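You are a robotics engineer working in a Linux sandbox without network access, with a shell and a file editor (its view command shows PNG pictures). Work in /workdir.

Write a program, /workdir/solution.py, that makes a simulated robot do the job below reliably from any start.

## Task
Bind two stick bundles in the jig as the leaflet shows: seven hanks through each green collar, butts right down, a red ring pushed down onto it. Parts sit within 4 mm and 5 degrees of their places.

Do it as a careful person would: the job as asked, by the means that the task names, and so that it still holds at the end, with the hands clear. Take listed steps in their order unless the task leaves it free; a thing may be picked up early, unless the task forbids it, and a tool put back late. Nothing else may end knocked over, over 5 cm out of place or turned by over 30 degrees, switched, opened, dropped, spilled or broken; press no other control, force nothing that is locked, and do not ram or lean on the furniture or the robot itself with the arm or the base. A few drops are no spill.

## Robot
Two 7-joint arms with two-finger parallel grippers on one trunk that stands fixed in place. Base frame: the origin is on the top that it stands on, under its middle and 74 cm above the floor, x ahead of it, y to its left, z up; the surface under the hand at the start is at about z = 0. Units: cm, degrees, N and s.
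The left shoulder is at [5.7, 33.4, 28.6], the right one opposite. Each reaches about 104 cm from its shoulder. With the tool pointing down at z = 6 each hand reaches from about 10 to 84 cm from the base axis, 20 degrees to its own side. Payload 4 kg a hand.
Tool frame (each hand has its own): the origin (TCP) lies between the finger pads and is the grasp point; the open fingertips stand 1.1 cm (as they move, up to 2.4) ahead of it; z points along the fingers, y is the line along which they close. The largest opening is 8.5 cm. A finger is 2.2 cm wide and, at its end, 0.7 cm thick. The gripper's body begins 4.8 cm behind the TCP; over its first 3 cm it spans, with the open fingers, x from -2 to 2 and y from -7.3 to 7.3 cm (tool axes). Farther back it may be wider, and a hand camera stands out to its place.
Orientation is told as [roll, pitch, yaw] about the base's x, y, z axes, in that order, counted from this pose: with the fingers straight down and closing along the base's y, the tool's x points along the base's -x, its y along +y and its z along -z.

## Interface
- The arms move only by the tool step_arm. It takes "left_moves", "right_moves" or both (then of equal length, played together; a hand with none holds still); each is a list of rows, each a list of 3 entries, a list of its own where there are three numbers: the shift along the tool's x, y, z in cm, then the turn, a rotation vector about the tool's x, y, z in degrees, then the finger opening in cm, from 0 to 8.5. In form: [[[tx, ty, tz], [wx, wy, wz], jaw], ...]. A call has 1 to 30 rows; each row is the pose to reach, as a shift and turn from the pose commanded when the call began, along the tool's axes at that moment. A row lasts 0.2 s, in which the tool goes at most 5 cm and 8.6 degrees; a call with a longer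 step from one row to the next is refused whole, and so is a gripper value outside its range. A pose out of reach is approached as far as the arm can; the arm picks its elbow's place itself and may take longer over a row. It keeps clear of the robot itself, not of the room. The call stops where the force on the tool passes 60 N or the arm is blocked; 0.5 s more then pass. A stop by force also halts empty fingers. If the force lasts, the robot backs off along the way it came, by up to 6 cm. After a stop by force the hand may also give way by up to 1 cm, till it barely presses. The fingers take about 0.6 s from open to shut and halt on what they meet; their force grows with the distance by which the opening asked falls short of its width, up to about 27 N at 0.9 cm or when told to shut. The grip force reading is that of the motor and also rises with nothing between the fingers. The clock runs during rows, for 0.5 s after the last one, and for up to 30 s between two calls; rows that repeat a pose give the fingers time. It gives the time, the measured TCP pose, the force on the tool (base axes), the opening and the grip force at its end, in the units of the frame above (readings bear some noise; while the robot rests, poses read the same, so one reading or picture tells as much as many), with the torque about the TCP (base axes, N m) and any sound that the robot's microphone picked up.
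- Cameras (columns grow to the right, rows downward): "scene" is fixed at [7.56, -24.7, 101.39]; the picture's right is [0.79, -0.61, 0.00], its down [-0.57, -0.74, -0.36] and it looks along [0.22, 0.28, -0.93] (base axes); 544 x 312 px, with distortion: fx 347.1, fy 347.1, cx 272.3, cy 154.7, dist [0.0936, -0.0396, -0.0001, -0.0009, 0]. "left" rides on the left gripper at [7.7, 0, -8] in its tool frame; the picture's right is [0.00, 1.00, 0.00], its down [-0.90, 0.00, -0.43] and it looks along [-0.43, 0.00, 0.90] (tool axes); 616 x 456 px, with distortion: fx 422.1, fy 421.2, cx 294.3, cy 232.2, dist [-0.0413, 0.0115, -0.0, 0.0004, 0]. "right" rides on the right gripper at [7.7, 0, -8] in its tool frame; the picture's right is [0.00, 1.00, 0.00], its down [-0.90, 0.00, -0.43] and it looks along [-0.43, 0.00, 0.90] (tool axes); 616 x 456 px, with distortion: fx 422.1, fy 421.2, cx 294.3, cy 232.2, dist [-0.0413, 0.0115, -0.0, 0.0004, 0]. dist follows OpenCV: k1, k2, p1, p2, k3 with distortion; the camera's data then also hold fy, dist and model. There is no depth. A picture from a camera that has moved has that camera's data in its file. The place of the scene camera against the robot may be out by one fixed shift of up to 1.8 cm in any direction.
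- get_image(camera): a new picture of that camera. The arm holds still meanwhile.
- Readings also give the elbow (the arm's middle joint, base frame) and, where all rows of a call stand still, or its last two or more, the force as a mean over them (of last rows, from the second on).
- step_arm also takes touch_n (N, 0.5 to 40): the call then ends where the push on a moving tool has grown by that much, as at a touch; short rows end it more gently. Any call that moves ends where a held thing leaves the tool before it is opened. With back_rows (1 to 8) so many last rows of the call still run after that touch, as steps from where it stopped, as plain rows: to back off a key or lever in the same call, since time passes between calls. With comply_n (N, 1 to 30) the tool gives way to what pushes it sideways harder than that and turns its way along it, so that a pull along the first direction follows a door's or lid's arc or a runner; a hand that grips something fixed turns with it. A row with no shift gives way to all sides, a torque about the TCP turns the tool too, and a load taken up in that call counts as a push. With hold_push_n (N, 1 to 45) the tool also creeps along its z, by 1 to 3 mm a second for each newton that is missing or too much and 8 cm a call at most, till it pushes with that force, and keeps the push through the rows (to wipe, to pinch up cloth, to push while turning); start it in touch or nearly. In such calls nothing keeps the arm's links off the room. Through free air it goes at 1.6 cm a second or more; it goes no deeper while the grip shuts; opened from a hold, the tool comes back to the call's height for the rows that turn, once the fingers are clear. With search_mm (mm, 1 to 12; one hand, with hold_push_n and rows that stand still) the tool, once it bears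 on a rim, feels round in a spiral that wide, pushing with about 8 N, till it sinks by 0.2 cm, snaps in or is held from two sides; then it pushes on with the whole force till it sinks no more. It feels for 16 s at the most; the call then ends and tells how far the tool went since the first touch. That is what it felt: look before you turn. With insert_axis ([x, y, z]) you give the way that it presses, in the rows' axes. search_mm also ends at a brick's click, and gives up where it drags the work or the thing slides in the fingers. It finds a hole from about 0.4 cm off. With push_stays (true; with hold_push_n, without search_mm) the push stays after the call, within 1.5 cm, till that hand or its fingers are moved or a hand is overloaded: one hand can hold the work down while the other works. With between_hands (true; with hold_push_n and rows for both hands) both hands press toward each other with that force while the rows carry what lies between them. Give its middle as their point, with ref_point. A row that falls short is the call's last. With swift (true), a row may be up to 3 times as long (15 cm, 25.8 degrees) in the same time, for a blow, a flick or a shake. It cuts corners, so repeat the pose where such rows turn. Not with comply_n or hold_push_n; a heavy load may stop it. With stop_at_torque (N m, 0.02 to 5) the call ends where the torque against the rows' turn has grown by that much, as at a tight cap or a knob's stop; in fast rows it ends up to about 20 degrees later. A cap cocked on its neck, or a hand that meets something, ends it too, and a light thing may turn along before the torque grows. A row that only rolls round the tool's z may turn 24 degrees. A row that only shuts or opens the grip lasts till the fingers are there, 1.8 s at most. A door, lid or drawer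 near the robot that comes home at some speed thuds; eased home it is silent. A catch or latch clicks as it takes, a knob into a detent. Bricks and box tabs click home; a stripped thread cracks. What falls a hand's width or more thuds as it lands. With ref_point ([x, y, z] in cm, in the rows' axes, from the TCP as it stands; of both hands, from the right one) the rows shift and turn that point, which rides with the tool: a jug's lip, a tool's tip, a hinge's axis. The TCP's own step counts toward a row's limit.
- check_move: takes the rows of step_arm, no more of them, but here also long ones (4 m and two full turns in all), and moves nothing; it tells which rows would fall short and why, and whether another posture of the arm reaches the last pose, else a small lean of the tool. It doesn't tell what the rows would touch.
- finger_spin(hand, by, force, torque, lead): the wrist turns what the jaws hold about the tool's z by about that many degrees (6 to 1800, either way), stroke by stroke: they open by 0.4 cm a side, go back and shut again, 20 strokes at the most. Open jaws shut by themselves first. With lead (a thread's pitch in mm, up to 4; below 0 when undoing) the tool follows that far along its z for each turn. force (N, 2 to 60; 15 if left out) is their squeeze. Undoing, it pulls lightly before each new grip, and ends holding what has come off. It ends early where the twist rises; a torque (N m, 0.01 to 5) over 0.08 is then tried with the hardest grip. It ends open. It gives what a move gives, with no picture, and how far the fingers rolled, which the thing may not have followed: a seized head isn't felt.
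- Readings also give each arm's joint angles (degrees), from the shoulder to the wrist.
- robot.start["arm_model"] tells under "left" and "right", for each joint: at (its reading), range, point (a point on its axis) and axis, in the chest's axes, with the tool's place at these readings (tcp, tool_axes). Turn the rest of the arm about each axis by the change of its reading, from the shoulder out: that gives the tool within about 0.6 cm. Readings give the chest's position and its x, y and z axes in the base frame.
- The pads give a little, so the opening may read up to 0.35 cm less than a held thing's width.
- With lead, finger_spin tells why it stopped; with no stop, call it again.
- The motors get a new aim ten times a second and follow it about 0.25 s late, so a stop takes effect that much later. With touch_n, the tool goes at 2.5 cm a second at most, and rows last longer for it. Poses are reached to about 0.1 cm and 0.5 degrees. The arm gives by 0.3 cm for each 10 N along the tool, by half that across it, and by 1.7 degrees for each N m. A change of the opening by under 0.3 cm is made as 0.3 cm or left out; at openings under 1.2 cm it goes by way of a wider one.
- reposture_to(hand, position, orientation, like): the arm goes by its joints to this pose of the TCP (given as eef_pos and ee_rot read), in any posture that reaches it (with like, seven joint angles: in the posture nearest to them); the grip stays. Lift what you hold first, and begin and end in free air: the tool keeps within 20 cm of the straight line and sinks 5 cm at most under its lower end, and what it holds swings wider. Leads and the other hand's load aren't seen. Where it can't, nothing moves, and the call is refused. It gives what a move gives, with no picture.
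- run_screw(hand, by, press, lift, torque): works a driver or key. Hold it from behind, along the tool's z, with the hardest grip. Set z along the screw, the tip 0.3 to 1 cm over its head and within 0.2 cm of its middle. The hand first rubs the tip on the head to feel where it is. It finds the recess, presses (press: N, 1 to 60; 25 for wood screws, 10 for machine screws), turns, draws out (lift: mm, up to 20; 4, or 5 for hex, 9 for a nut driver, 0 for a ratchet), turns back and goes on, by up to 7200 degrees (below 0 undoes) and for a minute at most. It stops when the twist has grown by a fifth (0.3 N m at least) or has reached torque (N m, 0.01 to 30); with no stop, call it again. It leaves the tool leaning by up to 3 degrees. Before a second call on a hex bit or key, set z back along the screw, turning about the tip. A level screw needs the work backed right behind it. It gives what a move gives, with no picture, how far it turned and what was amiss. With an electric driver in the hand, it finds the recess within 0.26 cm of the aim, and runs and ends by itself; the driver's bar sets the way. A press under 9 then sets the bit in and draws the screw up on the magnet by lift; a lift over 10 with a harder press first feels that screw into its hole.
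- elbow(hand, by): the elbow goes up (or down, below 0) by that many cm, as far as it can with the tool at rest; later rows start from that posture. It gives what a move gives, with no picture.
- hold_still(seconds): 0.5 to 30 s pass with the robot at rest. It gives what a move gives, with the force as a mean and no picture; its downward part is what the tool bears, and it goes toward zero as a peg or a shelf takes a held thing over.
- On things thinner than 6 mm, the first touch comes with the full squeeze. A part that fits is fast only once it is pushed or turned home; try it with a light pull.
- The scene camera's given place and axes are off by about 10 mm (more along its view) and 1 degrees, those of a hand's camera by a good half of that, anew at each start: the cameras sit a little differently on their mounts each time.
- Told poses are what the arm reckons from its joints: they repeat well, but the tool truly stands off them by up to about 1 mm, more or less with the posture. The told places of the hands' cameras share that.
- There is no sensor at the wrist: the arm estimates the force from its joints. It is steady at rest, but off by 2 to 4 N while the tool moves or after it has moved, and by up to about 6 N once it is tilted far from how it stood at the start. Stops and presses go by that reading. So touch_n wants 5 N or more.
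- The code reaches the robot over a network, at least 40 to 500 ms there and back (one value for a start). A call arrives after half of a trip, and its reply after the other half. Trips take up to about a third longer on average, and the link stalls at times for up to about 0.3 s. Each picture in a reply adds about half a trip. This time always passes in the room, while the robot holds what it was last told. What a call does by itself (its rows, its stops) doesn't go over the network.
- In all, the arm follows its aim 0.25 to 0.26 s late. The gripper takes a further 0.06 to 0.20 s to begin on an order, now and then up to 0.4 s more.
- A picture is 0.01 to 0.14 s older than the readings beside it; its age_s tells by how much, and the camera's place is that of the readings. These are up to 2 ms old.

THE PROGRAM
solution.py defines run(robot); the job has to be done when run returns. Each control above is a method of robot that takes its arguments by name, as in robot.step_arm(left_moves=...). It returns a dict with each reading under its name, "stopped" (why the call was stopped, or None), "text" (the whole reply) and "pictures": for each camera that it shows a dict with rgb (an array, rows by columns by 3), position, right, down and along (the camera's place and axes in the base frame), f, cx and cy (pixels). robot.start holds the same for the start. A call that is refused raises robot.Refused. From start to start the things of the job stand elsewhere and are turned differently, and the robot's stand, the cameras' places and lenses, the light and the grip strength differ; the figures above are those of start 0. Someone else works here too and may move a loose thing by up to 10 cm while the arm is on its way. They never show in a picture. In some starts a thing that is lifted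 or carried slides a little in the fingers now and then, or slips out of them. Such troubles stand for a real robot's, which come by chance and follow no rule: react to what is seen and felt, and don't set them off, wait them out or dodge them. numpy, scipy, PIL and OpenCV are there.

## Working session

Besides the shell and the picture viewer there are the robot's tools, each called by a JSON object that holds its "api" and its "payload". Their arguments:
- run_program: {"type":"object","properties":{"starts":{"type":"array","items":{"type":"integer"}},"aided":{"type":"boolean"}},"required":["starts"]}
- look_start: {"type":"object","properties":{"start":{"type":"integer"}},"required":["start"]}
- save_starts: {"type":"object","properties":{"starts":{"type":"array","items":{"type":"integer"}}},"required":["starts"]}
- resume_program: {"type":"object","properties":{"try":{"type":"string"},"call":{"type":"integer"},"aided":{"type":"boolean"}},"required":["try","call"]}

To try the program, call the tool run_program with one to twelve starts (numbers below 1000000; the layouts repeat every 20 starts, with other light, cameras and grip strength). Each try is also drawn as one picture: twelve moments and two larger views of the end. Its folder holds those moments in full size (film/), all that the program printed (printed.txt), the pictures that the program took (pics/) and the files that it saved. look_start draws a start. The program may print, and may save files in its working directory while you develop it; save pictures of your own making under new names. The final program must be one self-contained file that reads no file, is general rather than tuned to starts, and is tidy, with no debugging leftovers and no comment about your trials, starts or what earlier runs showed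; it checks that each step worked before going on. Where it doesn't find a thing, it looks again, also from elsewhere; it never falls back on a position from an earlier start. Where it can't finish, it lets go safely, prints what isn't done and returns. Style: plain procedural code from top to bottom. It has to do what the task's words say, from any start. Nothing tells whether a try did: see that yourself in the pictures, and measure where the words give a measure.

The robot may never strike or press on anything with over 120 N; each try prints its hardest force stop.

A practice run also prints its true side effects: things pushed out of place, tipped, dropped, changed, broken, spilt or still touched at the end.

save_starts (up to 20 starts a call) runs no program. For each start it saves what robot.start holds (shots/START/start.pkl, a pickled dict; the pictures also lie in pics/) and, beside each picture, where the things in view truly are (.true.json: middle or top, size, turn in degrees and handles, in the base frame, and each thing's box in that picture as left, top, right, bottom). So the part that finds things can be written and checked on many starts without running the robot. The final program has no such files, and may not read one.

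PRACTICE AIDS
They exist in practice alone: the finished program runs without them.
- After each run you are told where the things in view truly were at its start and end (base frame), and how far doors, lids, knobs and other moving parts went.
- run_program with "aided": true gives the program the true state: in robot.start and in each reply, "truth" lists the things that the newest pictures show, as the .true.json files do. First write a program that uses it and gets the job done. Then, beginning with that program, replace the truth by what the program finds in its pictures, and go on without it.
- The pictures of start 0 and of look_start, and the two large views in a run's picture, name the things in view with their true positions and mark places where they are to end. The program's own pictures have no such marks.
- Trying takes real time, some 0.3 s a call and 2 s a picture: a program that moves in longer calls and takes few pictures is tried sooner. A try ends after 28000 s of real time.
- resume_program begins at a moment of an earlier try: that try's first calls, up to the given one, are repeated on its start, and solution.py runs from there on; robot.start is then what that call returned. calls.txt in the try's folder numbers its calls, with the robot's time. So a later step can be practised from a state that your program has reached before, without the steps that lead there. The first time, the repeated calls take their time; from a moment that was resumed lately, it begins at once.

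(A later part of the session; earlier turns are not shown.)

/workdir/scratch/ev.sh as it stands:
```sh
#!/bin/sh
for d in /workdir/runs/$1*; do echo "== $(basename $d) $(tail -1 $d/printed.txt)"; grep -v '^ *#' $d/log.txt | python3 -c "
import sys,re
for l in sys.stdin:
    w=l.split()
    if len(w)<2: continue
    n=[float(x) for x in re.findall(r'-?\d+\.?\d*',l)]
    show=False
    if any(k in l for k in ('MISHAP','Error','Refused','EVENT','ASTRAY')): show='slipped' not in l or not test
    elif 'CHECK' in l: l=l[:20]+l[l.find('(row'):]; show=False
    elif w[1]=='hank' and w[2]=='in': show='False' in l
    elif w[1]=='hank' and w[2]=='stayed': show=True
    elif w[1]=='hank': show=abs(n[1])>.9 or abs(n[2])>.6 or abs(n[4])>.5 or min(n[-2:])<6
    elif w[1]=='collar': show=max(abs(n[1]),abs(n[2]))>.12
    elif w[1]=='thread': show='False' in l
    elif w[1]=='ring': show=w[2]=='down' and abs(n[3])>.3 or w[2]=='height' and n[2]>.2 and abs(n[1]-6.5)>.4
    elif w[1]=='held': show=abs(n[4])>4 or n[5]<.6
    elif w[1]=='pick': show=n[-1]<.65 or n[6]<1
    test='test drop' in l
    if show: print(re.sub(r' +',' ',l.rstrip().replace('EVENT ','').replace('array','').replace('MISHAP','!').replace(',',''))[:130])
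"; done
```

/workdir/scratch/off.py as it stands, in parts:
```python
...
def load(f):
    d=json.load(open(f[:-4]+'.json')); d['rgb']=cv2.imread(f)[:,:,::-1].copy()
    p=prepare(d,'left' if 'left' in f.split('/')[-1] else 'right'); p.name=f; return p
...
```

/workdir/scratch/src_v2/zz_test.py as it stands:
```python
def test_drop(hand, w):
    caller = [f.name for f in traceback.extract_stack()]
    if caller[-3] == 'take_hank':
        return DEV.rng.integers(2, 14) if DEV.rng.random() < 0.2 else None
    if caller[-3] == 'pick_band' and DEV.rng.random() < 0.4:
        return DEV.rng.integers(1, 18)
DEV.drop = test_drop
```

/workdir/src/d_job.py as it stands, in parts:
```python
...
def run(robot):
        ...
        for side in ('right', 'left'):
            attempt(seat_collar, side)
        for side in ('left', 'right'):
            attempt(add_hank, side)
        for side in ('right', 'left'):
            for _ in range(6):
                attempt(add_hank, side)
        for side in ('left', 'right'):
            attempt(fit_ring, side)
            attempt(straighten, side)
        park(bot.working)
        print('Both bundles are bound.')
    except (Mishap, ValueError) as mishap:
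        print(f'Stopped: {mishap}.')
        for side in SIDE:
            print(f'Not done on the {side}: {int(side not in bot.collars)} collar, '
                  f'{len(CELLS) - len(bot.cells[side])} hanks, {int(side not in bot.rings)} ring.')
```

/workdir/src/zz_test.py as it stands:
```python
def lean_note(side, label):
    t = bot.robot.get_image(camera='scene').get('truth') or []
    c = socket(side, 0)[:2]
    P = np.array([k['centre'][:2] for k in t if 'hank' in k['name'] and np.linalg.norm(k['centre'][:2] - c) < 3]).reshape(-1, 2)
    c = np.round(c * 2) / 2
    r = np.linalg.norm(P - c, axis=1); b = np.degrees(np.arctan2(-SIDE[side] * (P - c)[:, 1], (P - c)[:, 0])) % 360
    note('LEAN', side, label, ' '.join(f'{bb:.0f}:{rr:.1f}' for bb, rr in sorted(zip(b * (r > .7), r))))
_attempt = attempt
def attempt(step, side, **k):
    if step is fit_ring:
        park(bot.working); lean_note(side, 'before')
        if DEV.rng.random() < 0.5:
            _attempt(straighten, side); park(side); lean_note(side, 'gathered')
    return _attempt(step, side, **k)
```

{"api": "run_program", "payload": {"starts": [220,221,222,223,224,225,226,227,228,229], "aided": true}}

```text
start 220: the program ran to its end; ended at 830 s after 462 calls; force stops 0; side effects: none; picture: runs/052_start220/film.png
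truly, at the start (base frame, cm): palm stick hank middle [37.6, 24.5, 13.3], turned -90.0 degrees; palm stick hank middle [37.6, 19.5, 13.3], turned -90.0 degrees; palm stick hank middle [37.6, 14.5, 13.3], turned -90.0 degrees; palm stick hank middle [37.6, 9.5, 13.3], turned -90.0 degrees; palm stick hank middle [32.6, 22.0, 13.3], turned -90.0 degrees; palm stick hank middle [32.6, 17.0, 13.3], turned -90.0 degrees; palm stick hank middle [32.6, 12.0, 13.3], turned -90.0 degrees; green raffia collar middle [12.1, -1.6, 1.4], turned 6.0 degrees; red raffia ring middle [22.7, 25.0, 0.8], turned -13.0 degrees; palm stick hank middle [37.6, -27.5, 13.3], turned -90.0 degrees; palm stick hank middle [37.6, -32.5, 13.3], turned -90.0 degrees; palm stick hank middle [37.6, -37.5, 13.3], turned -90.0 degrees; palm stick hank middle [37.6, -42.5, 13.3], turned -90.0 degrees; palm stick hank middle [32.6, -30.0, 13.3], turned -90.0 degrees; palm stick hank middle [32.6, -35.0, 13.3], turned -90.0 degrees; palm stick hank middle [32.6, -40.0, 13.3], turned -90.0 degrees
truly, at the end (base frame, cm): palm stick hank middle [28.3, -1.3, 13.7], turned -89.0 degrees; palm stick hank middle [29.5, -0.5, 13.7], turned -90.0 degrees; palm stick hank middle [30.7, -1.3, 13.7], turned -90.0 degrees; palm stick hank middle [29.5, -2.0, 13.7], turned -90.0 degrees; palm stick hank middle [28.3, -2.7, 13.7], turned -91.0 degrees; palm stick hank middle [29.5, -3.4, 13.7], turned -90.0 degrees; palm stick hank middle [30.9, -2.7, 13.7], turned -90.0 degrees; green raffia collar middle [29.5, -2.0, 4.8], turned -39.0 degrees; red raffia ring middle [29.5, -2.0, 7.0], turned -73.0 degrees; palm stick hank middle [29.5, -16.0, 13.7], turned -90.0 degrees; palm stick hank middle [30.7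, -16.7, 13.7], turned -89.0 degrees; palm stick hank middle [29.5, -17.3, 13.7], turned -89.0 degrees; palm stick hank middle [28.3, -16.7, 13.7], turned -90.0 degrees; palm stick hank middle [30.8, -15.3, 13.7], turned -90.0 degrees; palm stick hank middle [29.5, -14.6, 13.7], turned -91.0 degrees; palm stick hank middle [28.3, -15.3, 13.7], turned -91.0 degrees
Both bundles are bound.

start 221: the program ran to its end; ended at 1108 s after 565 calls; force stops 0; side effects: none; picture: runs/052_start221/film.png
truly, at the start (base frame, cm): palm stick hank middle [42.6, 34.5, 13.3], turned -90.0 degrees; palm stick hank middle [42.6, 29.5, 13.3], turned -90.0 degrees; palm stick hank middle [42.6, 24.5, 13.3], turned -90.0 degrees; palm stick hank middle [42.6, 19.5, 13.3], turned -90.0 degrees; palm stick hank middle [37.6, 32.0, 13.3], turned -90.0 degrees; palm stick hank middle [37.6, 27.0, 13.3], turned -90.0 degrees; palm stick hank middle [37.6, 22.0, 13.3], turned -90.0 degrees; green raffia collar middle [20.1, 14.8, 1.4], turned 90.0 degrees; red raffia ring middle [22.8, 25.9, 0.8], turned -108.0 degrees; palm stick hank middle [42.6, -17.5, 13.3], turned -90.0 degrees; palm stick hank middle [42.6, -22.5, 13.3], turned -90.0 degrees; palm stick hank middle [42.6, -27.5, 13.3], turned -90.0 degrees; palm stick hank middle [42.6, -32.5, 13.3], turned -90.0 degrees; palm stick hank middle [37.6, -20.0, 13.3], turned -90.0 degrees; palm stick hank middle [37.6, -25.0, 13.3], turned -90.0 degrees; palm stick hank middle [37.6, -30.0, 13.3], turned -90.0 degrees
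truly, at the end (base frame, cm): palm stick hank middle [33.3, 8.7, 13.7], turned -90.0 degrees; palm stick hank middle [34.5, 9.3, 13.7], turned -90.0 degrees; palm stick hank middle [35.7, 8.7, 13.7], turned -60.0 degrees; palm stick hank middle [34.5, 8.0, 13.7], turned -90.0 degrees; palm stick hank middle [33.3, 7.3, 13.7], turned -90.0 degrees; palm stick hank middle [34.5, 6.5, 13.7], turned -90.0 degrees; palm stick hank middle [35.8, 7.3, 13.7], turned -90.0 degrees; green raffia collar middle [34.5, 8.0, 4.8], turned 89.0 degrees; red raffia ring middle [34.4, 8.0, 7.0], turned 120.0 degrees; palm stick hank middle [34.5, -6.0, 13.7], turned -90.0 degrees; palm stick hank middle [35.7, -6.7, 13.7], turned -90.0 degrees; palm stick hank middle [34.5, -7.4, 13.7], turned -90.0 degrees; palm stick hank middle [33.3, -6.7, 13.7], turned -90.0 degrees; palm stick hank middle [35.8, -5.3, 13.7], turned -90.0 degrees; palm stick hank middle [34.5, -4.5, 13.7], turned -90.0 degrees; palm stick hank middle [33.3, -5.3, 13.7], turned -90.0 degrees
Both bundles are bound.

start 222: the program ran to its end; ended at 878 s after 470 calls; force stops 0; side effects: none; picture: runs/052_start222/film.png
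truly, at the start (base frame, cm): palm stick hank middle [42.6, 34.5, 13.3], turned -90.0 degrees; palm stick hank middle [42.6, 29.5, 13.3], turned -90.0 degrees; palm stick hank middle [42.6, 24.5, 13.3], turned -90.0 degrees; palm stick hank middle [42.6, 19.5, 13.3], turned -90.0 degrees; palm stick hank middle [37.6, 32.0, 13.3], turned -90.0 degrees; palm stick hank middle [37.6, 27.0, 13.3], turned -90.0 degrees; palm stick hank middle [37.6, 22.0, 13.3], turned -90.0 degrees; green raffia collar middle [19.1, 17.2, 1.4], turned -4.0 degrees; red raffia ring middle [17.0, 32.1, 0.8], turned 118.0 degrees; palm stick hank middle [42.6, -17.5, 13.3], turned -90.0 degrees; palm stick hank middle [42.6, -22.5, 13.3], turned -90.0 degrees; palm stick hank middle [42.6, -27.5, 13.3], turned -90.0 degrees; palm stick hank middle [42.6, -32.5, 13.3], turned -90.0 degrees; palm stick hank middle [37.6, -20.0, 13.3], turned -90.0 degrees; palm stick hank middle [37.6, -25.0, 13.3], turned -90.0 degrees; palm stick hank middle [37.6, -30.0, 13.3], turned -90.0 degrees
truly, at the end (base frame, cm): palm stick hank middle [33.4, 8.8, 13.7], turned -90.0 degrees; palm stick hank middle [34.5, 9.5, 13.7], turned -90.0 degrees; palm stick hank middle [35.7, 8.7, 13.7], turned -90.0 degrees; palm stick hank middle [34.5, 8.0, 13.7], turned -90.0 degrees; palm stick hank middle [33.4, 7.3, 13.7], turned -90.0 degrees; palm stick hank middle [34.5, 6.7, 13.7], turned -90.0 degrees; palm stick hank middle [35.7, 7.4, 13.7], turned -89.0 degrees; green raffia collar middle [34.5, 8.0, 4.8], turned 0.0 degrees; red raffia ring middle [34.5, 8.0, 7.0], turned 163.0 degrees; palm stick hank middle [34.5, -6.0, 13.7], turned -90.0 degrees; palm stick hank middle [35.5, -6.7, 13.7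], turned -90.0 degrees; palm stick hank middle [34.5, -7.4, 13.7], turned -90.0 degrees; palm stick hank middle [33.3, -6.7, 13.7], turned -90.0 degrees; palm stick hank middle [35.7, -5.3, 13.7], turned -90.0 degrees; palm stick hank middle [34.5, -4.6, 13.7], turned -90.0 degrees; palm stick hank middle [33.2, -5.3, 13.7], turned -90.0 degrees
Both bundles are bound.

start 223: the program ran to its end; ended at 1384 s after 645 calls; force stops 0; side effects: none; picture: runs/052_start223/film.png
truly, at the start (base frame, cm): palm stick hank middle [42.6, 34.5, 13.3], turned -90.0 degrees; palm stick hank middle [42.6, 29.5, 13.3], turned -90.0 degrees; palm stick hank middle [42.6, 24.5, 13.3], turned -90.0 degrees; palm stick hank middle [42.6, 19.5, 13.3], turned -90.0 degrees; palm stick hank middle [37.6, 32.0, 13.3], turned -90.0 degrees; palm stick hank middle [37.6, 27.0, 13.3], turned -90.0 degrees; palm stick hank middle [37.6, 22.0, 13.3], turned -90.0 degrees; green raffia collar middle [21.2, -0.3, 1.4], turned -89.0 degrees; red raffia ring middle [12.2, 15.9, 0.8], turned 55.0 degrees; palm stick hank middle [42.6, -17.5, 13.3], turned -90.0 degrees; palm stick hank middle [42.6, -22.5, 13.3], turned -90.0 degrees; palm stick hank middle [42.6, -27.5, 13.3], turned -90.0 degrees; palm stick hank middle [42.6, -32.5, 13.3], turned -90.0 degrees; palm stick hank middle [37.6, -20.0, 13.3], turned -90.0 degrees; palm stick hank middle [37.6, -25.0, 13.3], turned -90.0 degrees; palm stick hank middle [37.6, -30.0, 13.3], turned -90.0 degrees
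truly, at the end (base frame, cm): palm stick hank middle [33.2, 8.7, 13.7], turned -90.0 degrees; palm stick hank middle [34.5, 9.4, 13.7], turned -90.0 degrees; palm stick hank middle [35.6, 8.6, 13.7], turned -90.0 degrees; palm stick hank middle [34.5, 8.0, 13.7], turned -90.0 degrees; palm stick hank middle [33.4, 7.2, 13.7], turned -8.0 degrees; palm stick hank middle [34.5, 6.6, 13.7], turned -87.0 degrees; palm stick hank middle [35.7, 7.3, 13.7], turned -89.0 degrees; green raffia collar middle [34.5, 8.0, 4.8], turned -89.0 degrees; red raffia ring middle [34.5, 8.0, 7.0], turned -166.0 degrees; palm stick hank middle [34.5, -6.0, 13.7], turned -90.0 degrees; palm stick hank middle [35.7, -6.7, 13.7], turned -62.0 degrees; palm stick hank middle [34.5, -7.4, 13.7], turned -90.0 degrees; palm stick hank middle [33.2, -6.7, 13.7], turned -90.0 degrees; palm stick hank middle [35.7, -5.3, 13.7], turned -90.0 degrees; palm stick hank middle [34.5, -4.6, 13.7], turned -90.0 degrees; palm stick hank middle [33.3, -5.3, 13.7], turned -90.0 degrees
Both bundles are bound.

start 224: the program ran to its end; ended at 893 s after 479 calls; force stops 0; side effects: none; picture: runs/052_start224/film.png
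truly, at the start (base frame, cm): palm stick hank middle [42.6, 29.5, 13.3], turned -90.0 degrees; palm stick hank middle [42.6, 24.5, 13.3], turned -90.0 degrees; palm stick hank middle [42.6, 19.5, 13.3], turned -90.0 degrees; palm stick hank middle [42.6, 14.5, 13.3], turned -90.0 degrees; palm stick hank middle [37.6, 27.0, 13.3], turned -90.0 degrees; palm stick hank middle [37.6, 22.0, 13.3], turned -90.0 degrees; palm stick hank middle [37.6, 17.0, 13.3], turned -90.0 degrees; green raffia collar middle [11.6, 4.2, 1.4], turned 63.0 degrees; red raffia ring middle [29.2, 21.1, 0.8], turned -65.0 degrees; palm stick hank middle [42.6, -22.5, 13.3], turned -90.0 degrees; palm stick hank middle [42.6, -27.5, 13.3], turned -90.0 degrees; palm stick hank middle [42.6, -32.5, 13.3], turned -90.0 degrees; palm stick hank middle [42.6, -37.5, 13.3], turned -90.0 degrees; palm stick hank middle [37.6, -25.0, 13.3], turned -90.0 degrees; palm stick hank middle [37.6, -30.0, 13.3], turned -90.0 degrees; palm stick hank middle [37.6, -35.0, 13.3], turned -90.0 degrees
truly, at the end (base frame, cm): palm stick hank middle [33.2, 3.7, 13.7], turned -90.0 degrees; palm stick hank middle [34.6, 4.4, 13.7], turned -90.0 degrees; palm stick hank middle [35.7, 3.8, 13.7], turned -84.0 degrees; palm stick hank middle [34.5, 3.0, 13.7], turned -90.0 degrees; palm stick hank middle [33.4, 2.3, 13.7], turned -90.0 degrees; palm stick hank middle [34.5, 1.6, 13.7], turned -90.0 degrees; palm stick hank middle [35.8, 2.3, 13.7], turned -90.0 degrees; green raffia collar middle [34.5, 3.0, 4.8], turned -31.0 degrees; red raffia ring middle [34.5, 3.0, 7.0], turned -140.0 degrees; palm stick hank middle [34.5, -11.0, 13.7], turned -90.0 degrees; palm stick hank middle [35.8, -11.7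, 13.7], turned -90.0 degrees; palm stick hank middle [34.5, -12.4, 13.7], turned -90.0 degrees; palm stick hank middle [33.5, -11.7, 13.7], turned -90.0 degrees; palm stick hank middle [35.6, -10.3, 13.7], turned -90.0 degrees; palm stick hank middle [34.5, -9.6, 13.7], turned -90.0 degrees; palm stick hank middle [33.3, -10.3, 13.7], turned -90.0 degrees
Both bundles are bound.

start 225: the program ran to its end; ended at 814 s after 461 calls; force stops 0; side effects: none; picture: runs/052_start225/film.png
truly, at the start (base frame, cm): palm stick hank middle [37.6, 34.5, 13.3], turned -90.0 degrees; palm stick hank middle [37.6, 29.5, 13.3], turned -90.0 degrees; palm stick hank middle [37.6, 24.5, 13.3], turned -90.0 degrees; palm stick hank middle [37.6, 19.5, 13.3], turned -90.0 degrees; palm stick hank middle [32.6, 32.0, 13.3], turned -90.0 degrees; palm stick hank middle [32.6, 27.0, 13.3], turned -90.0 degrees; palm stick hank middle [32.6, 22.0, 13.3], turned -90.0 degrees; green raffia collar middle [17.8, 16.8, 1.4], turned -32.0 degrees; red raffia ring middle [18.1, 27.1, 0.8], turned -165.0 degrees; palm stick hank middle [37.6, -17.5, 13.3], turned -90.0 degrees; palm stick hank middle [37.6, -22.5, 13.3], turned -90.0 degrees; palm stick hank middle [37.6, -27.5, 13.3], turned -90.0 degrees; palm stick hank middle [37.6, -32.5, 13.3], turned -90.0 degrees; palm stick hank middle [32.6, -20.0, 13.3], turned -90.0 degrees; palm stick hank middle [32.6, -25.0, 13.3], turned -90.0 degrees; palm stick hank middle [32.6, -30.0, 13.3], turned -90.0 degrees
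truly, at the end (base frame, cm): palm stick hank middle [28.1, 8.7, 13.7], turned -89.0 degrees; palm stick hank middle [29.5, 9.5, 13.7], turned -92.0 degrees; palm stick hank middle [30.6, 8.7, 13.7], turned -89.0 degrees; palm stick hank middle [29.5, 8.0, 13.7], turned -90.0 degrees; palm stick hank middle [28.4, 7.4, 13.7], turned -90.0 degrees; palm stick hank middle [29.5, 6.6, 13.7], turned -90.0 degrees; palm stick hank middle [30.7, 7.4, 13.7], turned -89.0 degrees; green raffia collar middle [29.5, 8.0, 4.8], turned -31.0 degrees; red raffia ring middle [29.4, 8.0, 7.0], turned -15.0 degrees; palm stick hank middle [29.5, -6.0, 13.7], turned -90.0 degrees; palm stick hank middle [30.6, -6.7, 13.7], turned -90.0 degrees; palm stick hank middle [29.6, -7.4, 13.7], turned -90.0 degrees; palm stick hank middle [28.3, -6.7, 13.7], turned -90.0 degrees; palm stick hank middle [30.6, -5.3, 13.7], turned -90.0 degrees; palm stick hank middle [29.5, -4.5, 13.7], turned -90.0 degrees; palm stick hank middle [28.3, -5.3, 13.7], turned -90.0 degrees
Both bundles are bound.

start 226: the program ran to its end; ended at 988 s after 488 calls; force stops 0; side effects: none; picture: runs/052_start226/film.png
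truly, at the start (base frame, cm): palm stick hank middle [32.6, 34.5, 13.3], turned -90.0 degrees; palm stick hank middle [32.6, 29.5, 13.3], turned -90.0 degrees; palm stick hank middle [32.6, 24.5, 13.3], turned -90.0 degrees; palm stick hank middle [32.6, 19.5, 13.3], turned -90.0 degrees; palm stick hank middle [27.6, 32.0, 13.3], turned -90.0 degrees; palm stick hank middle [27.6, 27.0, 13.3], turned -90.0 degrees; palm stick hank middle [27.6, 22.0, 13.3], turned -90.0 degrees; green raffia collar middle [17.4, 18.7, 1.4], turned 165.0 degrees; red raffia ring middle [6.2, 17.5, 0.8], turned -172.0 degrees; palm stick hank middle [32.6, -17.5, 13.3], turned -90.0 degrees; palm stick hank middle [32.6, -22.5, 13.3], turned -90.0 degrees; palm stick hank middle [32.6, -27.5, 13.3], turned -90.0 degrees; palm stick hank middle [32.6, -32.5, 13.3], turned -90.0 degrees; palm stick hank middle [27.6, -20.0, 13.3], turned -90.0 degrees; palm stick hank middle [27.6, -25.0, 13.3], turned -90.0 degrees; palm stick hank middle [27.6, -30.0, 13.3], turned -90.0 degrees
truly, at the end (base frame, cm): palm stick hank middle [23.2, 8.7, 13.7], turned -89.0 degrees; palm stick hank middle [24.5, 9.3, 13.7], turned -90.0 degrees; palm stick hank middle [25.7, 8.7, 13.7], turned -90.0 degrees; palm stick hank middle [24.4, 8.0, 13.7], turned -90.0 degrees; palm stick hank middle [23.3, 7.2, 13.7], turned -89.0 degrees; palm stick hank middle [24.5, 6.6, 13.7], turned -90.0 degrees; palm stick hank middle [25.6, 7.3, 13.7], turned -90.0 degrees; green raffia collar middle [24.5, 8.1, 4.8], turned 165.0 degrees; red raffia ring middle [24.5, 8.0, 7.0], turned -89.0 degrees; palm stick hank middle [24.5, -6.0, 13.7], turned -90.0 degrees; palm stick hank middle [25.6, -6.7,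 13.7], turned -90.0 degrees; palm stick hank middle [24.5, -7.3, 13.7], turned -90.0 degrees; palm stick hank middle [23.3, -6.7, 13.7], turned -90.0 degrees; palm stick hank middle [25.7, -5.3, 13.7], turned -90.0 degrees; palm stick hank middle [24.5, -4.6, 13.7], turned -90.0 degrees; palm stick hank middle [23.4, -5.3, 13.7], turned -90.0 degrees
Both bundles are bound.

start 227: the program ran to its end; ended at 880 s after 500 calls; force stops 0; side effects: none; picture: runs/052_start227/film.png
truly, at the start (base frame, cm): palm stick hank middle [42.6, 24.5, 13.3], turned -90.0 degrees; palm stick hank middle [42.6, 19.5, 13.3], turned -90.0 degrees; palm stick hank middle [42.6, 14.5, 13.3], turned -90.0 degrees; palm stick hank middle [42.6, 9.5, 13.3], turned -90.0 degrees; palm stick hank middle [37.6, 22.0, 13.3], turned -90.0 degrees; palm stick hank middle [37.6, 17.0, 13.3], turned -90.0 degrees; palm stick hank middle [37.6, 12.0, 13.3], turned -90.0 degrees; green raffia collar middle [20.5, -1.5, 1.4], turned -37.0 degrees; red raffia ring middle [21.9, 22.2, 0.8], turned 3.0 degrees; palm stick hank middle [42.6, -27.5, 13.3], turned -90.0 degrees; palm stick hank middle [42.6, -32.5, 13.3], turned -90.0 degrees; palm stick hank middle [42.6, -37.5, 13.3], turned -90.0 degrees; palm stick hank middle [42.6, -42.5, 13.3], turned -90.0 degrees; palm stick hank middle [37.6, -30.0, 13.3], turned -90.0 degrees; palm stick hank middle [37.6, -35.0, 13.3], turned -90.0 degrees; palm stick hank middle [37.6, -40.0, 13.3], turned -90.0 degrees
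truly, at the end (base frame, cm): palm stick hank middle [33.3, -1.3, 13.7], turned -90.0 degrees; palm stick hank middle [34.5, -0.7, 13.7], turned -90.0 degrees; palm stick hank middle [35.7, -1.3, 13.7], turned -90.0 degrees; palm stick hank middle [34.5, -2.0, 13.7], turned -90.0 degrees; palm stick hank middle [33.3, -2.7, 13.7], turned -90.0 degrees; palm stick hank middle [34.5, -3.4, 13.7], turned -90.0 degrees; palm stick hank middle [35.8, -2.6, 13.7], turned -89.0 degrees; green raffia collar middle [34.5, -2.0, 4.8], turned -36.0 degrees; red raffia ring middle [34.5, -2.0, 7.0], turned -29.0 degrees; palm stick hank middle [34.5, -16.0, 13.7], turned -90.0 degrees; palm stick hank middle [35.7, -16.7, 13.7], turned -89.0 degrees; palm stick hank middle [33.3, -16.7, 13.7], turned -90.0 degrees; palm stick hank middle [35.6, -15.3, 13.7], turned -90.0 degrees; palm stick hank middle [34.5, -14.6, 13.7], turned -90.0 degrees; palm stick hank middle [33.2, -15.3, 13.7], turned -90.0 degrees; green raffia collar middle [34.5, -16.1, 4.8], turned 29.0 degrees
Both bundles are bound.

start 228: the program ran to its end; ended at 1085 s after 568 calls; force stops 0; side effects: none; picture: runs/052_start228/film.png
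truly, at the start (base frame, cm): palm stick hank middle [42.6, 24.5, 13.3], turned -90.0 degrees; palm stick hank middle [42.6, 19.5, 13.3], turned -90.0 degrees; palm stick hank middle [42.6, 14.5, 13.3], turned -90.0 degrees; palm stick hank middle [42.6, 9.5, 13.3], turned -90.0 degrees; palm stick hank middle [37.6, 22.0, 13.3], turned -90.0 degrees; palm stick hank middle [37.6, 17.0, 13.3], turned -90.0 degrees; palm stick hank middle [37.6, 12.0, 13.3], turned -90.0 degrees; green raffia collar middle [18.3, -5.9, 1.4], turned -144.0 degrees; red raffia ring middle [28.1, 18.2, 0.8], turned -38.0 degrees; palm stick hank middle [42.6, -27.5, 13.3], turned -90.0 degrees; palm stick hank middle [42.6, -32.5, 13.3], turned -90.0 degrees; palm stick hank middle [42.6, -37.5, 13.3], turned -90.0 degrees; palm stick hank middle [42.6, -42.5, 13.3], turned -90.0 degrees; palm stick hank middle [37.6, -30.0, 13.3], turned -90.0 degrees; palm stick hank middle [37.6, -35.0, 13.3], turned -90.0 degrees; palm stick hank middle [37.6, -40.0, 13.3], turned -90.0 degrees
truly, at the end (base frame, cm): palm stick hank middle [33.3, -1.3, 13.7], turned 2.0 degrees; palm stick hank middle [34.5, -0.6, 13.7], turned -88.0 degrees; palm stick hank middle [35.8, -1.3, 13.7], turned -89.0 degrees; palm stick hank middle [34.5, -2.0, 13.7], turned -90.0 degrees; palm stick hank middle [33.4, -2.7, 13.7], turned -90.0 degrees; palm stick hank middle [34.5, -3.3, 13.7], turned -90.0 degrees; palm stick hank middle [35.7, -2.7, 13.7], turned -90.0 degrees; green raffia collar middle [34.6, -1.9, 4.8], turned -147.0 degrees; red raffia ring middle [34.6, -2.0, 7.0], turned -116.0 degrees; palm stick hank middle [34.5, -16.0, 13.7], turned -90.0 degrees; palm stick hank middle [35.7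, -16.6, 13.7], turned -90.0 degrees; palm stick hank middle [34.5, -17.3, 13.7], turned -90.0 degrees; palm stick hank middle [33.4, -16.7, 13.7], turned -90.0 degrees; palm stick hank middle [35.7, -15.3, 13.7], turned -90.0 degrees; palm stick hank middle [34.5, -14.6, 13.7], turned -90.0 degrees; palm stick hank middle [33.1, -15.3, 13.7], turned 180.0 degrees
Both bundles are bound.

start 229: the program ran to its end; ended at 939 s after 507 calls; force stops 0; side effects: none; picture: runs/052_start229/film.png
truly, at the start (base frame, cm): palm stick hank middle [42.6, 44.5, 13.3], turned -90.0 degrees; palm stick hank middle [42.6, 39.5, 13.3], turned -90.0 degrees; palm stick hank middle [42.6, 34.5, 13.3], turned -90.0 degrees; palm stick hank middle [42.6, 29.5, 13.3], turned -90.0 degrees; palm stick hank middle [37.6, 42.0, 13.3], turned -90.0 degrees; palm stick hank middle [37.6, 37.0, 13.3], turned -90.0 degrees; palm stick hank middle [37.6, 32.0, 13.3], turned -90.0 degrees; green raffia collar middle [20.7, 14.5, 1.4], turned 12.0 degrees; red raffia ring middle [26.3, 38.0, 0.8], turned 51.0 degrees; palm stick hank middle [42.6, -7.5, 13.3], turned -90.0 degrees; palm stick hank middle [42.6, -12.5, 13.3], turned -90.0 degrees; palm stick hank middle [42.6, -17.5, 13.3], turned -90.0 degrees; palm stick hank middle [42.6, -22.5, 13.3], turned -90.0 degrees; palm stick hank middle [37.6, -10.0, 13.3], turned -90.0 degrees; palm stick hank middle [37.6, -15.0, 13.3], turned -90.0 degrees; palm stick hank middle [37.6, -20.0, 13.3], turned -90.0 degrees
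truly, at the end (base frame, cm): palm stick hank middle [33.4, 18.7, 13.7], turned -90.0 degrees; palm stick hank middle [34.5, 19.4, 13.7], turned -90.0 degrees; palm stick hank middle [35.6, 18.7, 13.7], turned -90.0 degrees; palm stick hank middle [34.5, 18.0, 13.7], turned -90.0 degrees; palm stick hank middle [33.4, 17.3, 13.7], turned -90.0 degrees; palm stick hank middle [35.6, 17.3, 13.7], turned -90.0 degrees; green raffia collar middle [34.5, 18.0, 4.8], turned 13.0 degrees; red raffia ring middle [34.5, 18.0, 7.0], turned -8.0 degrees; palm stick hank middle [34.5, 4.0, 13.7], turned -90.0 degrees; palm stick hank middle [35.7, 3.3, 13.7], turned -91.0 degrees; palm stick hank middle [33.3, 3.3, 13.7], turned -90.0 degrees; palm stick hank middle [35.8, 4.7, 13.7], turned -90.0 degrees; palm stick hank middle [34.5, 5.4, 13.7], turned -90.0 degrees; palm stick hank middle [33.2, 4.7, 13.7], turned -90.0 degrees; green raffia collar middle [34.5, 4.0, 4.8], turned 38.0 degrees; red raffia ring middle [34.5, 4.0, 7.0], turned -76.0 degrees
Both bundles are bound.
```

```bash
cd /workdir; sh scratch/ev.sh 052 | grep -v 'thread\|held'; grep -h 'LEAN\| thread ' runs/052_*/log.txt | cut -c8-90
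```

```text
== 052_start220 Both bundles are bound.
 134.6 ASTRAY left 1.02
 357.9 hank [ 0.13 -0.15 0.16 -0.06] [-0.16 0.01 -0.01] [30.36 5.06 11.79]
== 052_start221 Both bundles are bound.
 445.2 ! add_hank left the part slipped out of the fingers
 494.4 found (([46.19 -0.06 1.89]) ([-0.99 -0.14 0. ]))
 814.3 pick ring [38.94 20.59 4.8 ] [0. 0. 1.] [0.26 1.33 0. ] 0.04
 814.3 ! fit_ring left the ring is no longer where it was
== 052_start222 Both bundles are bound.
 125.9 ASTRAY left 1.07
 299.3 hank [-0.18 1.32 0.1 0.1 ] [-0.05 0. -0. ] [23.33 17.59 23.37]
== 052_start223 Both bundles are bound.
 323.5 ! add_hank right the part slipped out of the fingers
 395.1 found (([ 42.07 -23.83 25.73]) ([ 0.01 0.05 -1. ]))
 447.8 hank [-0.12 0.79 0.16 0.02] [-0.04 0. -0. ] [14.25 16.08 20.03]
 678.6 hank [-0.34 1.07 0.18 0.02] [-0.08 0.01 -0. ] [32.94 23.06 16.53]
 718.9 hank [ 0.2 1.79 -0.12 -0.04] [-0.11 0.01 -0.01] [36.55 30.48 30.71]
 758.8 ! add_hank left the part slipped out of the fingers
 816.6 found (([ 25.27 -16.01 0.68]) ([ 0.07 1. -0. ]))
 913.3 hank [ 0.05 0.89 0.08 -0.14] [-0. 0. -0.] [35.31 23.8 15.05]
1054.5 pick ring [39.6 20.56 4.8 ] [0. 0. 1.] [0. 0. 0.] 0.61
1237.8 ! fit_ring right the ring has turned too far in the fingers
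== 052_start224 Both bundles are bound.
== 052_start225 Both bundles are bound.
 753.7 pick ring [ 34.8 -18.63 4.8 ] [0. 0. 1.] [-0.06 0.03 0. ] 0.64
== 052_start226 Both bundles are bound.
 119.3 ! seat_collar right the collar is no longer where it was
== 052_start227 Both bundles are bound.
 732.1 ! fit_ring right the ring is no longer where it was
== 052_start228 Both bundles are bound.
 325.8 ! add_hank right the part slipped out of the fingers
 372.9 found (([28.04 3.63 0.72]) ([-0.05 -1. 0.01]))
 660.4 ! add_hank left the part slipped out of the fingers
 708.6 found (([ 24.74 -22.06 0.62]) ([ 0.07 1. -0. ]))
1055.5 ring down [-0.02 0.07 -0.33] True
== 052_start229 Both bundles are bound.
 100.4 ! seat_collar right the collar is no longer where it was
LEAN left before 0:0.0 27:1.3 90:1.4 148:1.3 210:1.4 270:1.3 330:1.4
LEAN left gathered 0:0.0 30:1.4 90:1.4 148:1.3 212:1.3 270:1.3 330:1.4
thread 0.4 120 True [  0.01  -0.03 -19.07] [0.7, -0.2, 0.6]
LEAN right before 0:0.0 30:1.4 90:1.4 151:1.3 208:1.5 274:1.4 330:1.4
thread 0.4 120 True [ -0.02  -0.01 -19.  ] [0.1, 0.5, 1.8]
LEAN left before 0:0.0 30:1.4 90:1.4 150:1.4 216:1.7 270:1.4 333:1.3
LEAN left gathered 0:0.0 27:1.3 90:1.4 152:1.5 207:1.3 270:1.4 332:1.5
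thread 0.4 120 True [  0.03   0.06 -19.01] [0.0, 0.5, -0.5]
LEAN right before 0:0.0 30:1.4 86:1.5 144:1.4 216:1.4 270:1.3 335:1.4
thread 0.4 120 True [  0.02  -0.   -19.08] [0.8, -1.9, 0.3]
LEAN left before 0:0.0 27:1.3 90:1.4 150:1.4 208:1.5 270:1.3 333:1.3
LEAN left gathered 0:0.0 29:1.3 90:1.4 152:1.5 212:1.5 266:1.3 328:1.3
thread 0.4 120 True [ -0.     0.   -19.02] [0.0, -1.7, 0.4]
LEAN right before 0:0.0 25:1.4 90:1.4 148:1.3 214:1.8 264:1.8 331:1.3
LEAN right gathered 0:0.0 30:1.4 90:1.4 150:1.4 208:1.5 270:1.4 328:1.3
thread 0.4 120 True [ -0.05  -0.04 -19.02] [0.3, -1.2, -3.4]
LEAN left before 0:0.1 32:1.3 90:1.3 148:1.5 205:1.4 270:1.4 330:1.4
LEAN left gathered 0:0.0 25:1.4 98:1.4 152:1.5 212:1.3 270:1.4 328:1.3
thread 0.4 120 True [ -0.06   0.01 -19.  ] [-2.0, 0.0, -2.1]
LEAN right before 0:0.1 30:1.4 86:1.4 148:1.3 205:1.4 270:1.4 330:1.4
thread 0.4 120 False [-0.03  0.05 -1.69] [-1.7, -0.1, 1.5]
thread 0.7 150 True [ -0.04   0.   -19.08] [-0.1, -0.8, -1.1]
LEAN left before 0:0.0 30:1.4 86:1.3 151:1.3 212:1.3 274:1.4 330:1.4
LEAN left gathered 0:0.0 32:1.3 90:1.4 146:1.4 208:1.5 270:1.4 328:1.3
thread 0.4 120 True [  0.03   0.07 -19.07] [5.0, 3.6, -2.2]
LEAN right before 0:0.0 32:1.5 86:1.5 150:1.4 203:1.3 270:1.4 333:1.3
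LEAN right gathered 0:0.0 27:1.6 90:1.5 152:1.5 208:1.5 270:1.5 328:1.3
thread 0.4 120 True [  0.    -0.01 -18.99] [0.5, 1.7, 1.0]
LEAN left before 0:0.0 32:1.3 86:1.4 148:1.3 218:1.8 270:1.3 333:1.3
LEAN left gathered 0:0.0 30:1.4 90:1.3 152:1.5 208:1.5 270:1.4 328:1.3
thread 0.4 120 True [  0.03   0.03 -18.98] [0.1, -2.0, 0.6]
LEAN right before 0:0.0 30:1.4 90:1.4 150:1.4 207:1.3 270:1.3 332:1.5
thread 0.4 120 True [ -0.02  -0.01 -18.94] [-2.7, 0.4, 5.6]
LEAN left before 0:0.0 30:1.4 90:1.4 150:1.4 209:1.3 270:1.3 333:1.3
thread 0.4 120 True [ -0.03   0.02 -18.98] [-1.9, 2.3, -3.9]
LEAN right before 0:0.0 27:1.3 86:1.3 146:1.8 208:1.5 270:1.4 333:1.3
LEAN right gathered 0:0.0 30:1.4 90:1.5 155:1.7 212:1.5 270:1.4 330:1.4
thread 0.4 120 True [ -0.01   0.04 -19.11] [-0.8, -1.7, 1.7]
LEAN left before 0:0.0 30:1.4 86:1.3 148:1.3 220:1.6 270:1.3 333:1.3
LEAN left gathered 0:0.0 28:1.5 94:1.4 148:1.3 209:1.3 270:1.4 328:1.3
thread 0.4 120 True [  0.02   0.05 -18.99] [0.8, -0.6, 2.1]
LEAN right before 0:0.5 45:1.6 90:1.9 135:1.7 188:1.5 270:0.9 355:1.2
LEAN right gathered 0:0.5 43:1.6 90:1.9 135:1.7 191:1.0 270:0.9 351:1.2
thread 0.4 120 True [ -0.01   0.04 -19.03] [0.5, -2.2, -1.3]
LEAN left before 0:0.0 32:1.3 90:1.3 157:1.5 208:1.5 274:1.4 330:1.4
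thread 0.4 120 True [ -0.01  -0.01 -19.02] [-0.8, 1.4, 1.5]
LEAN right before 0:0.0 30:1.4 86:1.4 146:1.4 212:1.3 274:1.3 333:1.3
LEAN right gathered 0:0.0 32:1.3 90:1.4 150:1.4 212:1.3 270:1.3 331:1.3
thread 0.4 120 True [ -0.03  -0.03 -18.99] [2.5, -1.9, 0.5]
LEAN left before 0:0.0 27:1.3 90:1.4 151:1.3 205:1.7 270:1.4 330:1.4
LEAN left gathered 0:0.0 30:1.4 90:1.4 150:1.4 207:1.6 270:1.4 331:1.3
thread 0.4 120 True [ -0.    -0.03 -19.02] [3.4, 0.1, -0.7]
LEAN right before 0:0.0 34:1.4 90:1.4 150:1.4 205:1.4 270:1.4 330:1.4
LEAN right gathered 0:0.0 28:1.5 90:1.5 148:1.3 212:1.3 270:1.4 330:1.4
thread 0.4 120 True [ -0.09   0.03 -18.99] [-0.7, -1.0, 2.3]
```

```bash
cd /workdir; rm src/zz_test.py; python3 - <<'E'
p='src/d_job.py'; s=open(p).read()
s=s.replace('''            attempt(fit_ring, side)
            attempt(straighten, side)
''','''            for step in (straighten, fit_ring, straighten):
                attempt(step, side)
''')
open(p,'w').write(s)
E
python3 - <<'E' 2>/dev/null
import pickle,glob,numpy as np
for f in sorted(glob.glob('/workdir/runs/052*/states.pkl')+glob.glob('/workdir/runs/049*/states.pkl')):
    st=pickle.load(open(f,'rb')); s=pickle.loads(st[max(st)])
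    print(f[14:26],*[np.round(j-[np.round((j[0]-.5)/5)*5+.5-1,np.round((j[1]-1)/5)*5+1,0],2) for j in s['jig'].values()],end='; ')
E
./build.sh; cp -r src scratch/src_v5
```

```text
049_start210 [0.08 0.06 0.16] [-0.02  0.13 -0.02]; 049_start211 [-0.04 -0.05  0.18] [ 0.1  -0.11  0.02]; 049_start212 [ 0.1  -0.15  0.12] [0.04 0.16 0.14]; 049_start213 [ 0.08 -0.02  0.29] [ 0.13 -0.06 -0.28]; 049_start214 [ 0.06 -0.03  0.12] [-0.14  0.14  0.21]; 049_start215 [0.02 0.04 0.25] [ 0.09 -0.06  0.06]; 049_start216 [0.19 0.03 0.14] [0.02 0.14 0.05]; 049_start217 [0.   0.19 0.17] [-0.14 -0.01  0.04]; 049_start218 [ 0.13 -0.12  0.17] [0.12 0.04 0.05]; 049_start219 [-0.15 -0.08  0.2 ] [ 0.06 -0.1  -0.15]; 052_start220 [-0.14  0.06  0.25] [-0.01 -0.13  0.01]; 052_start221 [-0.12  0.01  0.13] [ 0.01 -0.09 -0.02]; 052_start222 [ 0.06 -0.11  0.22] [ 0.14 -0.02  0.05]; 052_start223 [ 0.03 -0.19  0.08] [ 0.13 -0.07  0.03]; 052_start224 [-0.07  0.17  0.03] [-0.07  0.08  0.14]; 052_start225 [-0.    0.11  0.31] [-0.1   0.07  0.08]; 052_start226 [-0.1   0.2  -0.01] [-0.03 -0.17  0.05]; 052_start227 [-0.1  -0.08  0.08] [ 0.1  -0.26  0.43]; 052_start228 [-0.19 -0.04  0.08] [-0.01 -0.19  0.01]; 052_start229 [ 0.03 -0.17 -0.02] [ 0.09 -0.09 -0.02]; 
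```

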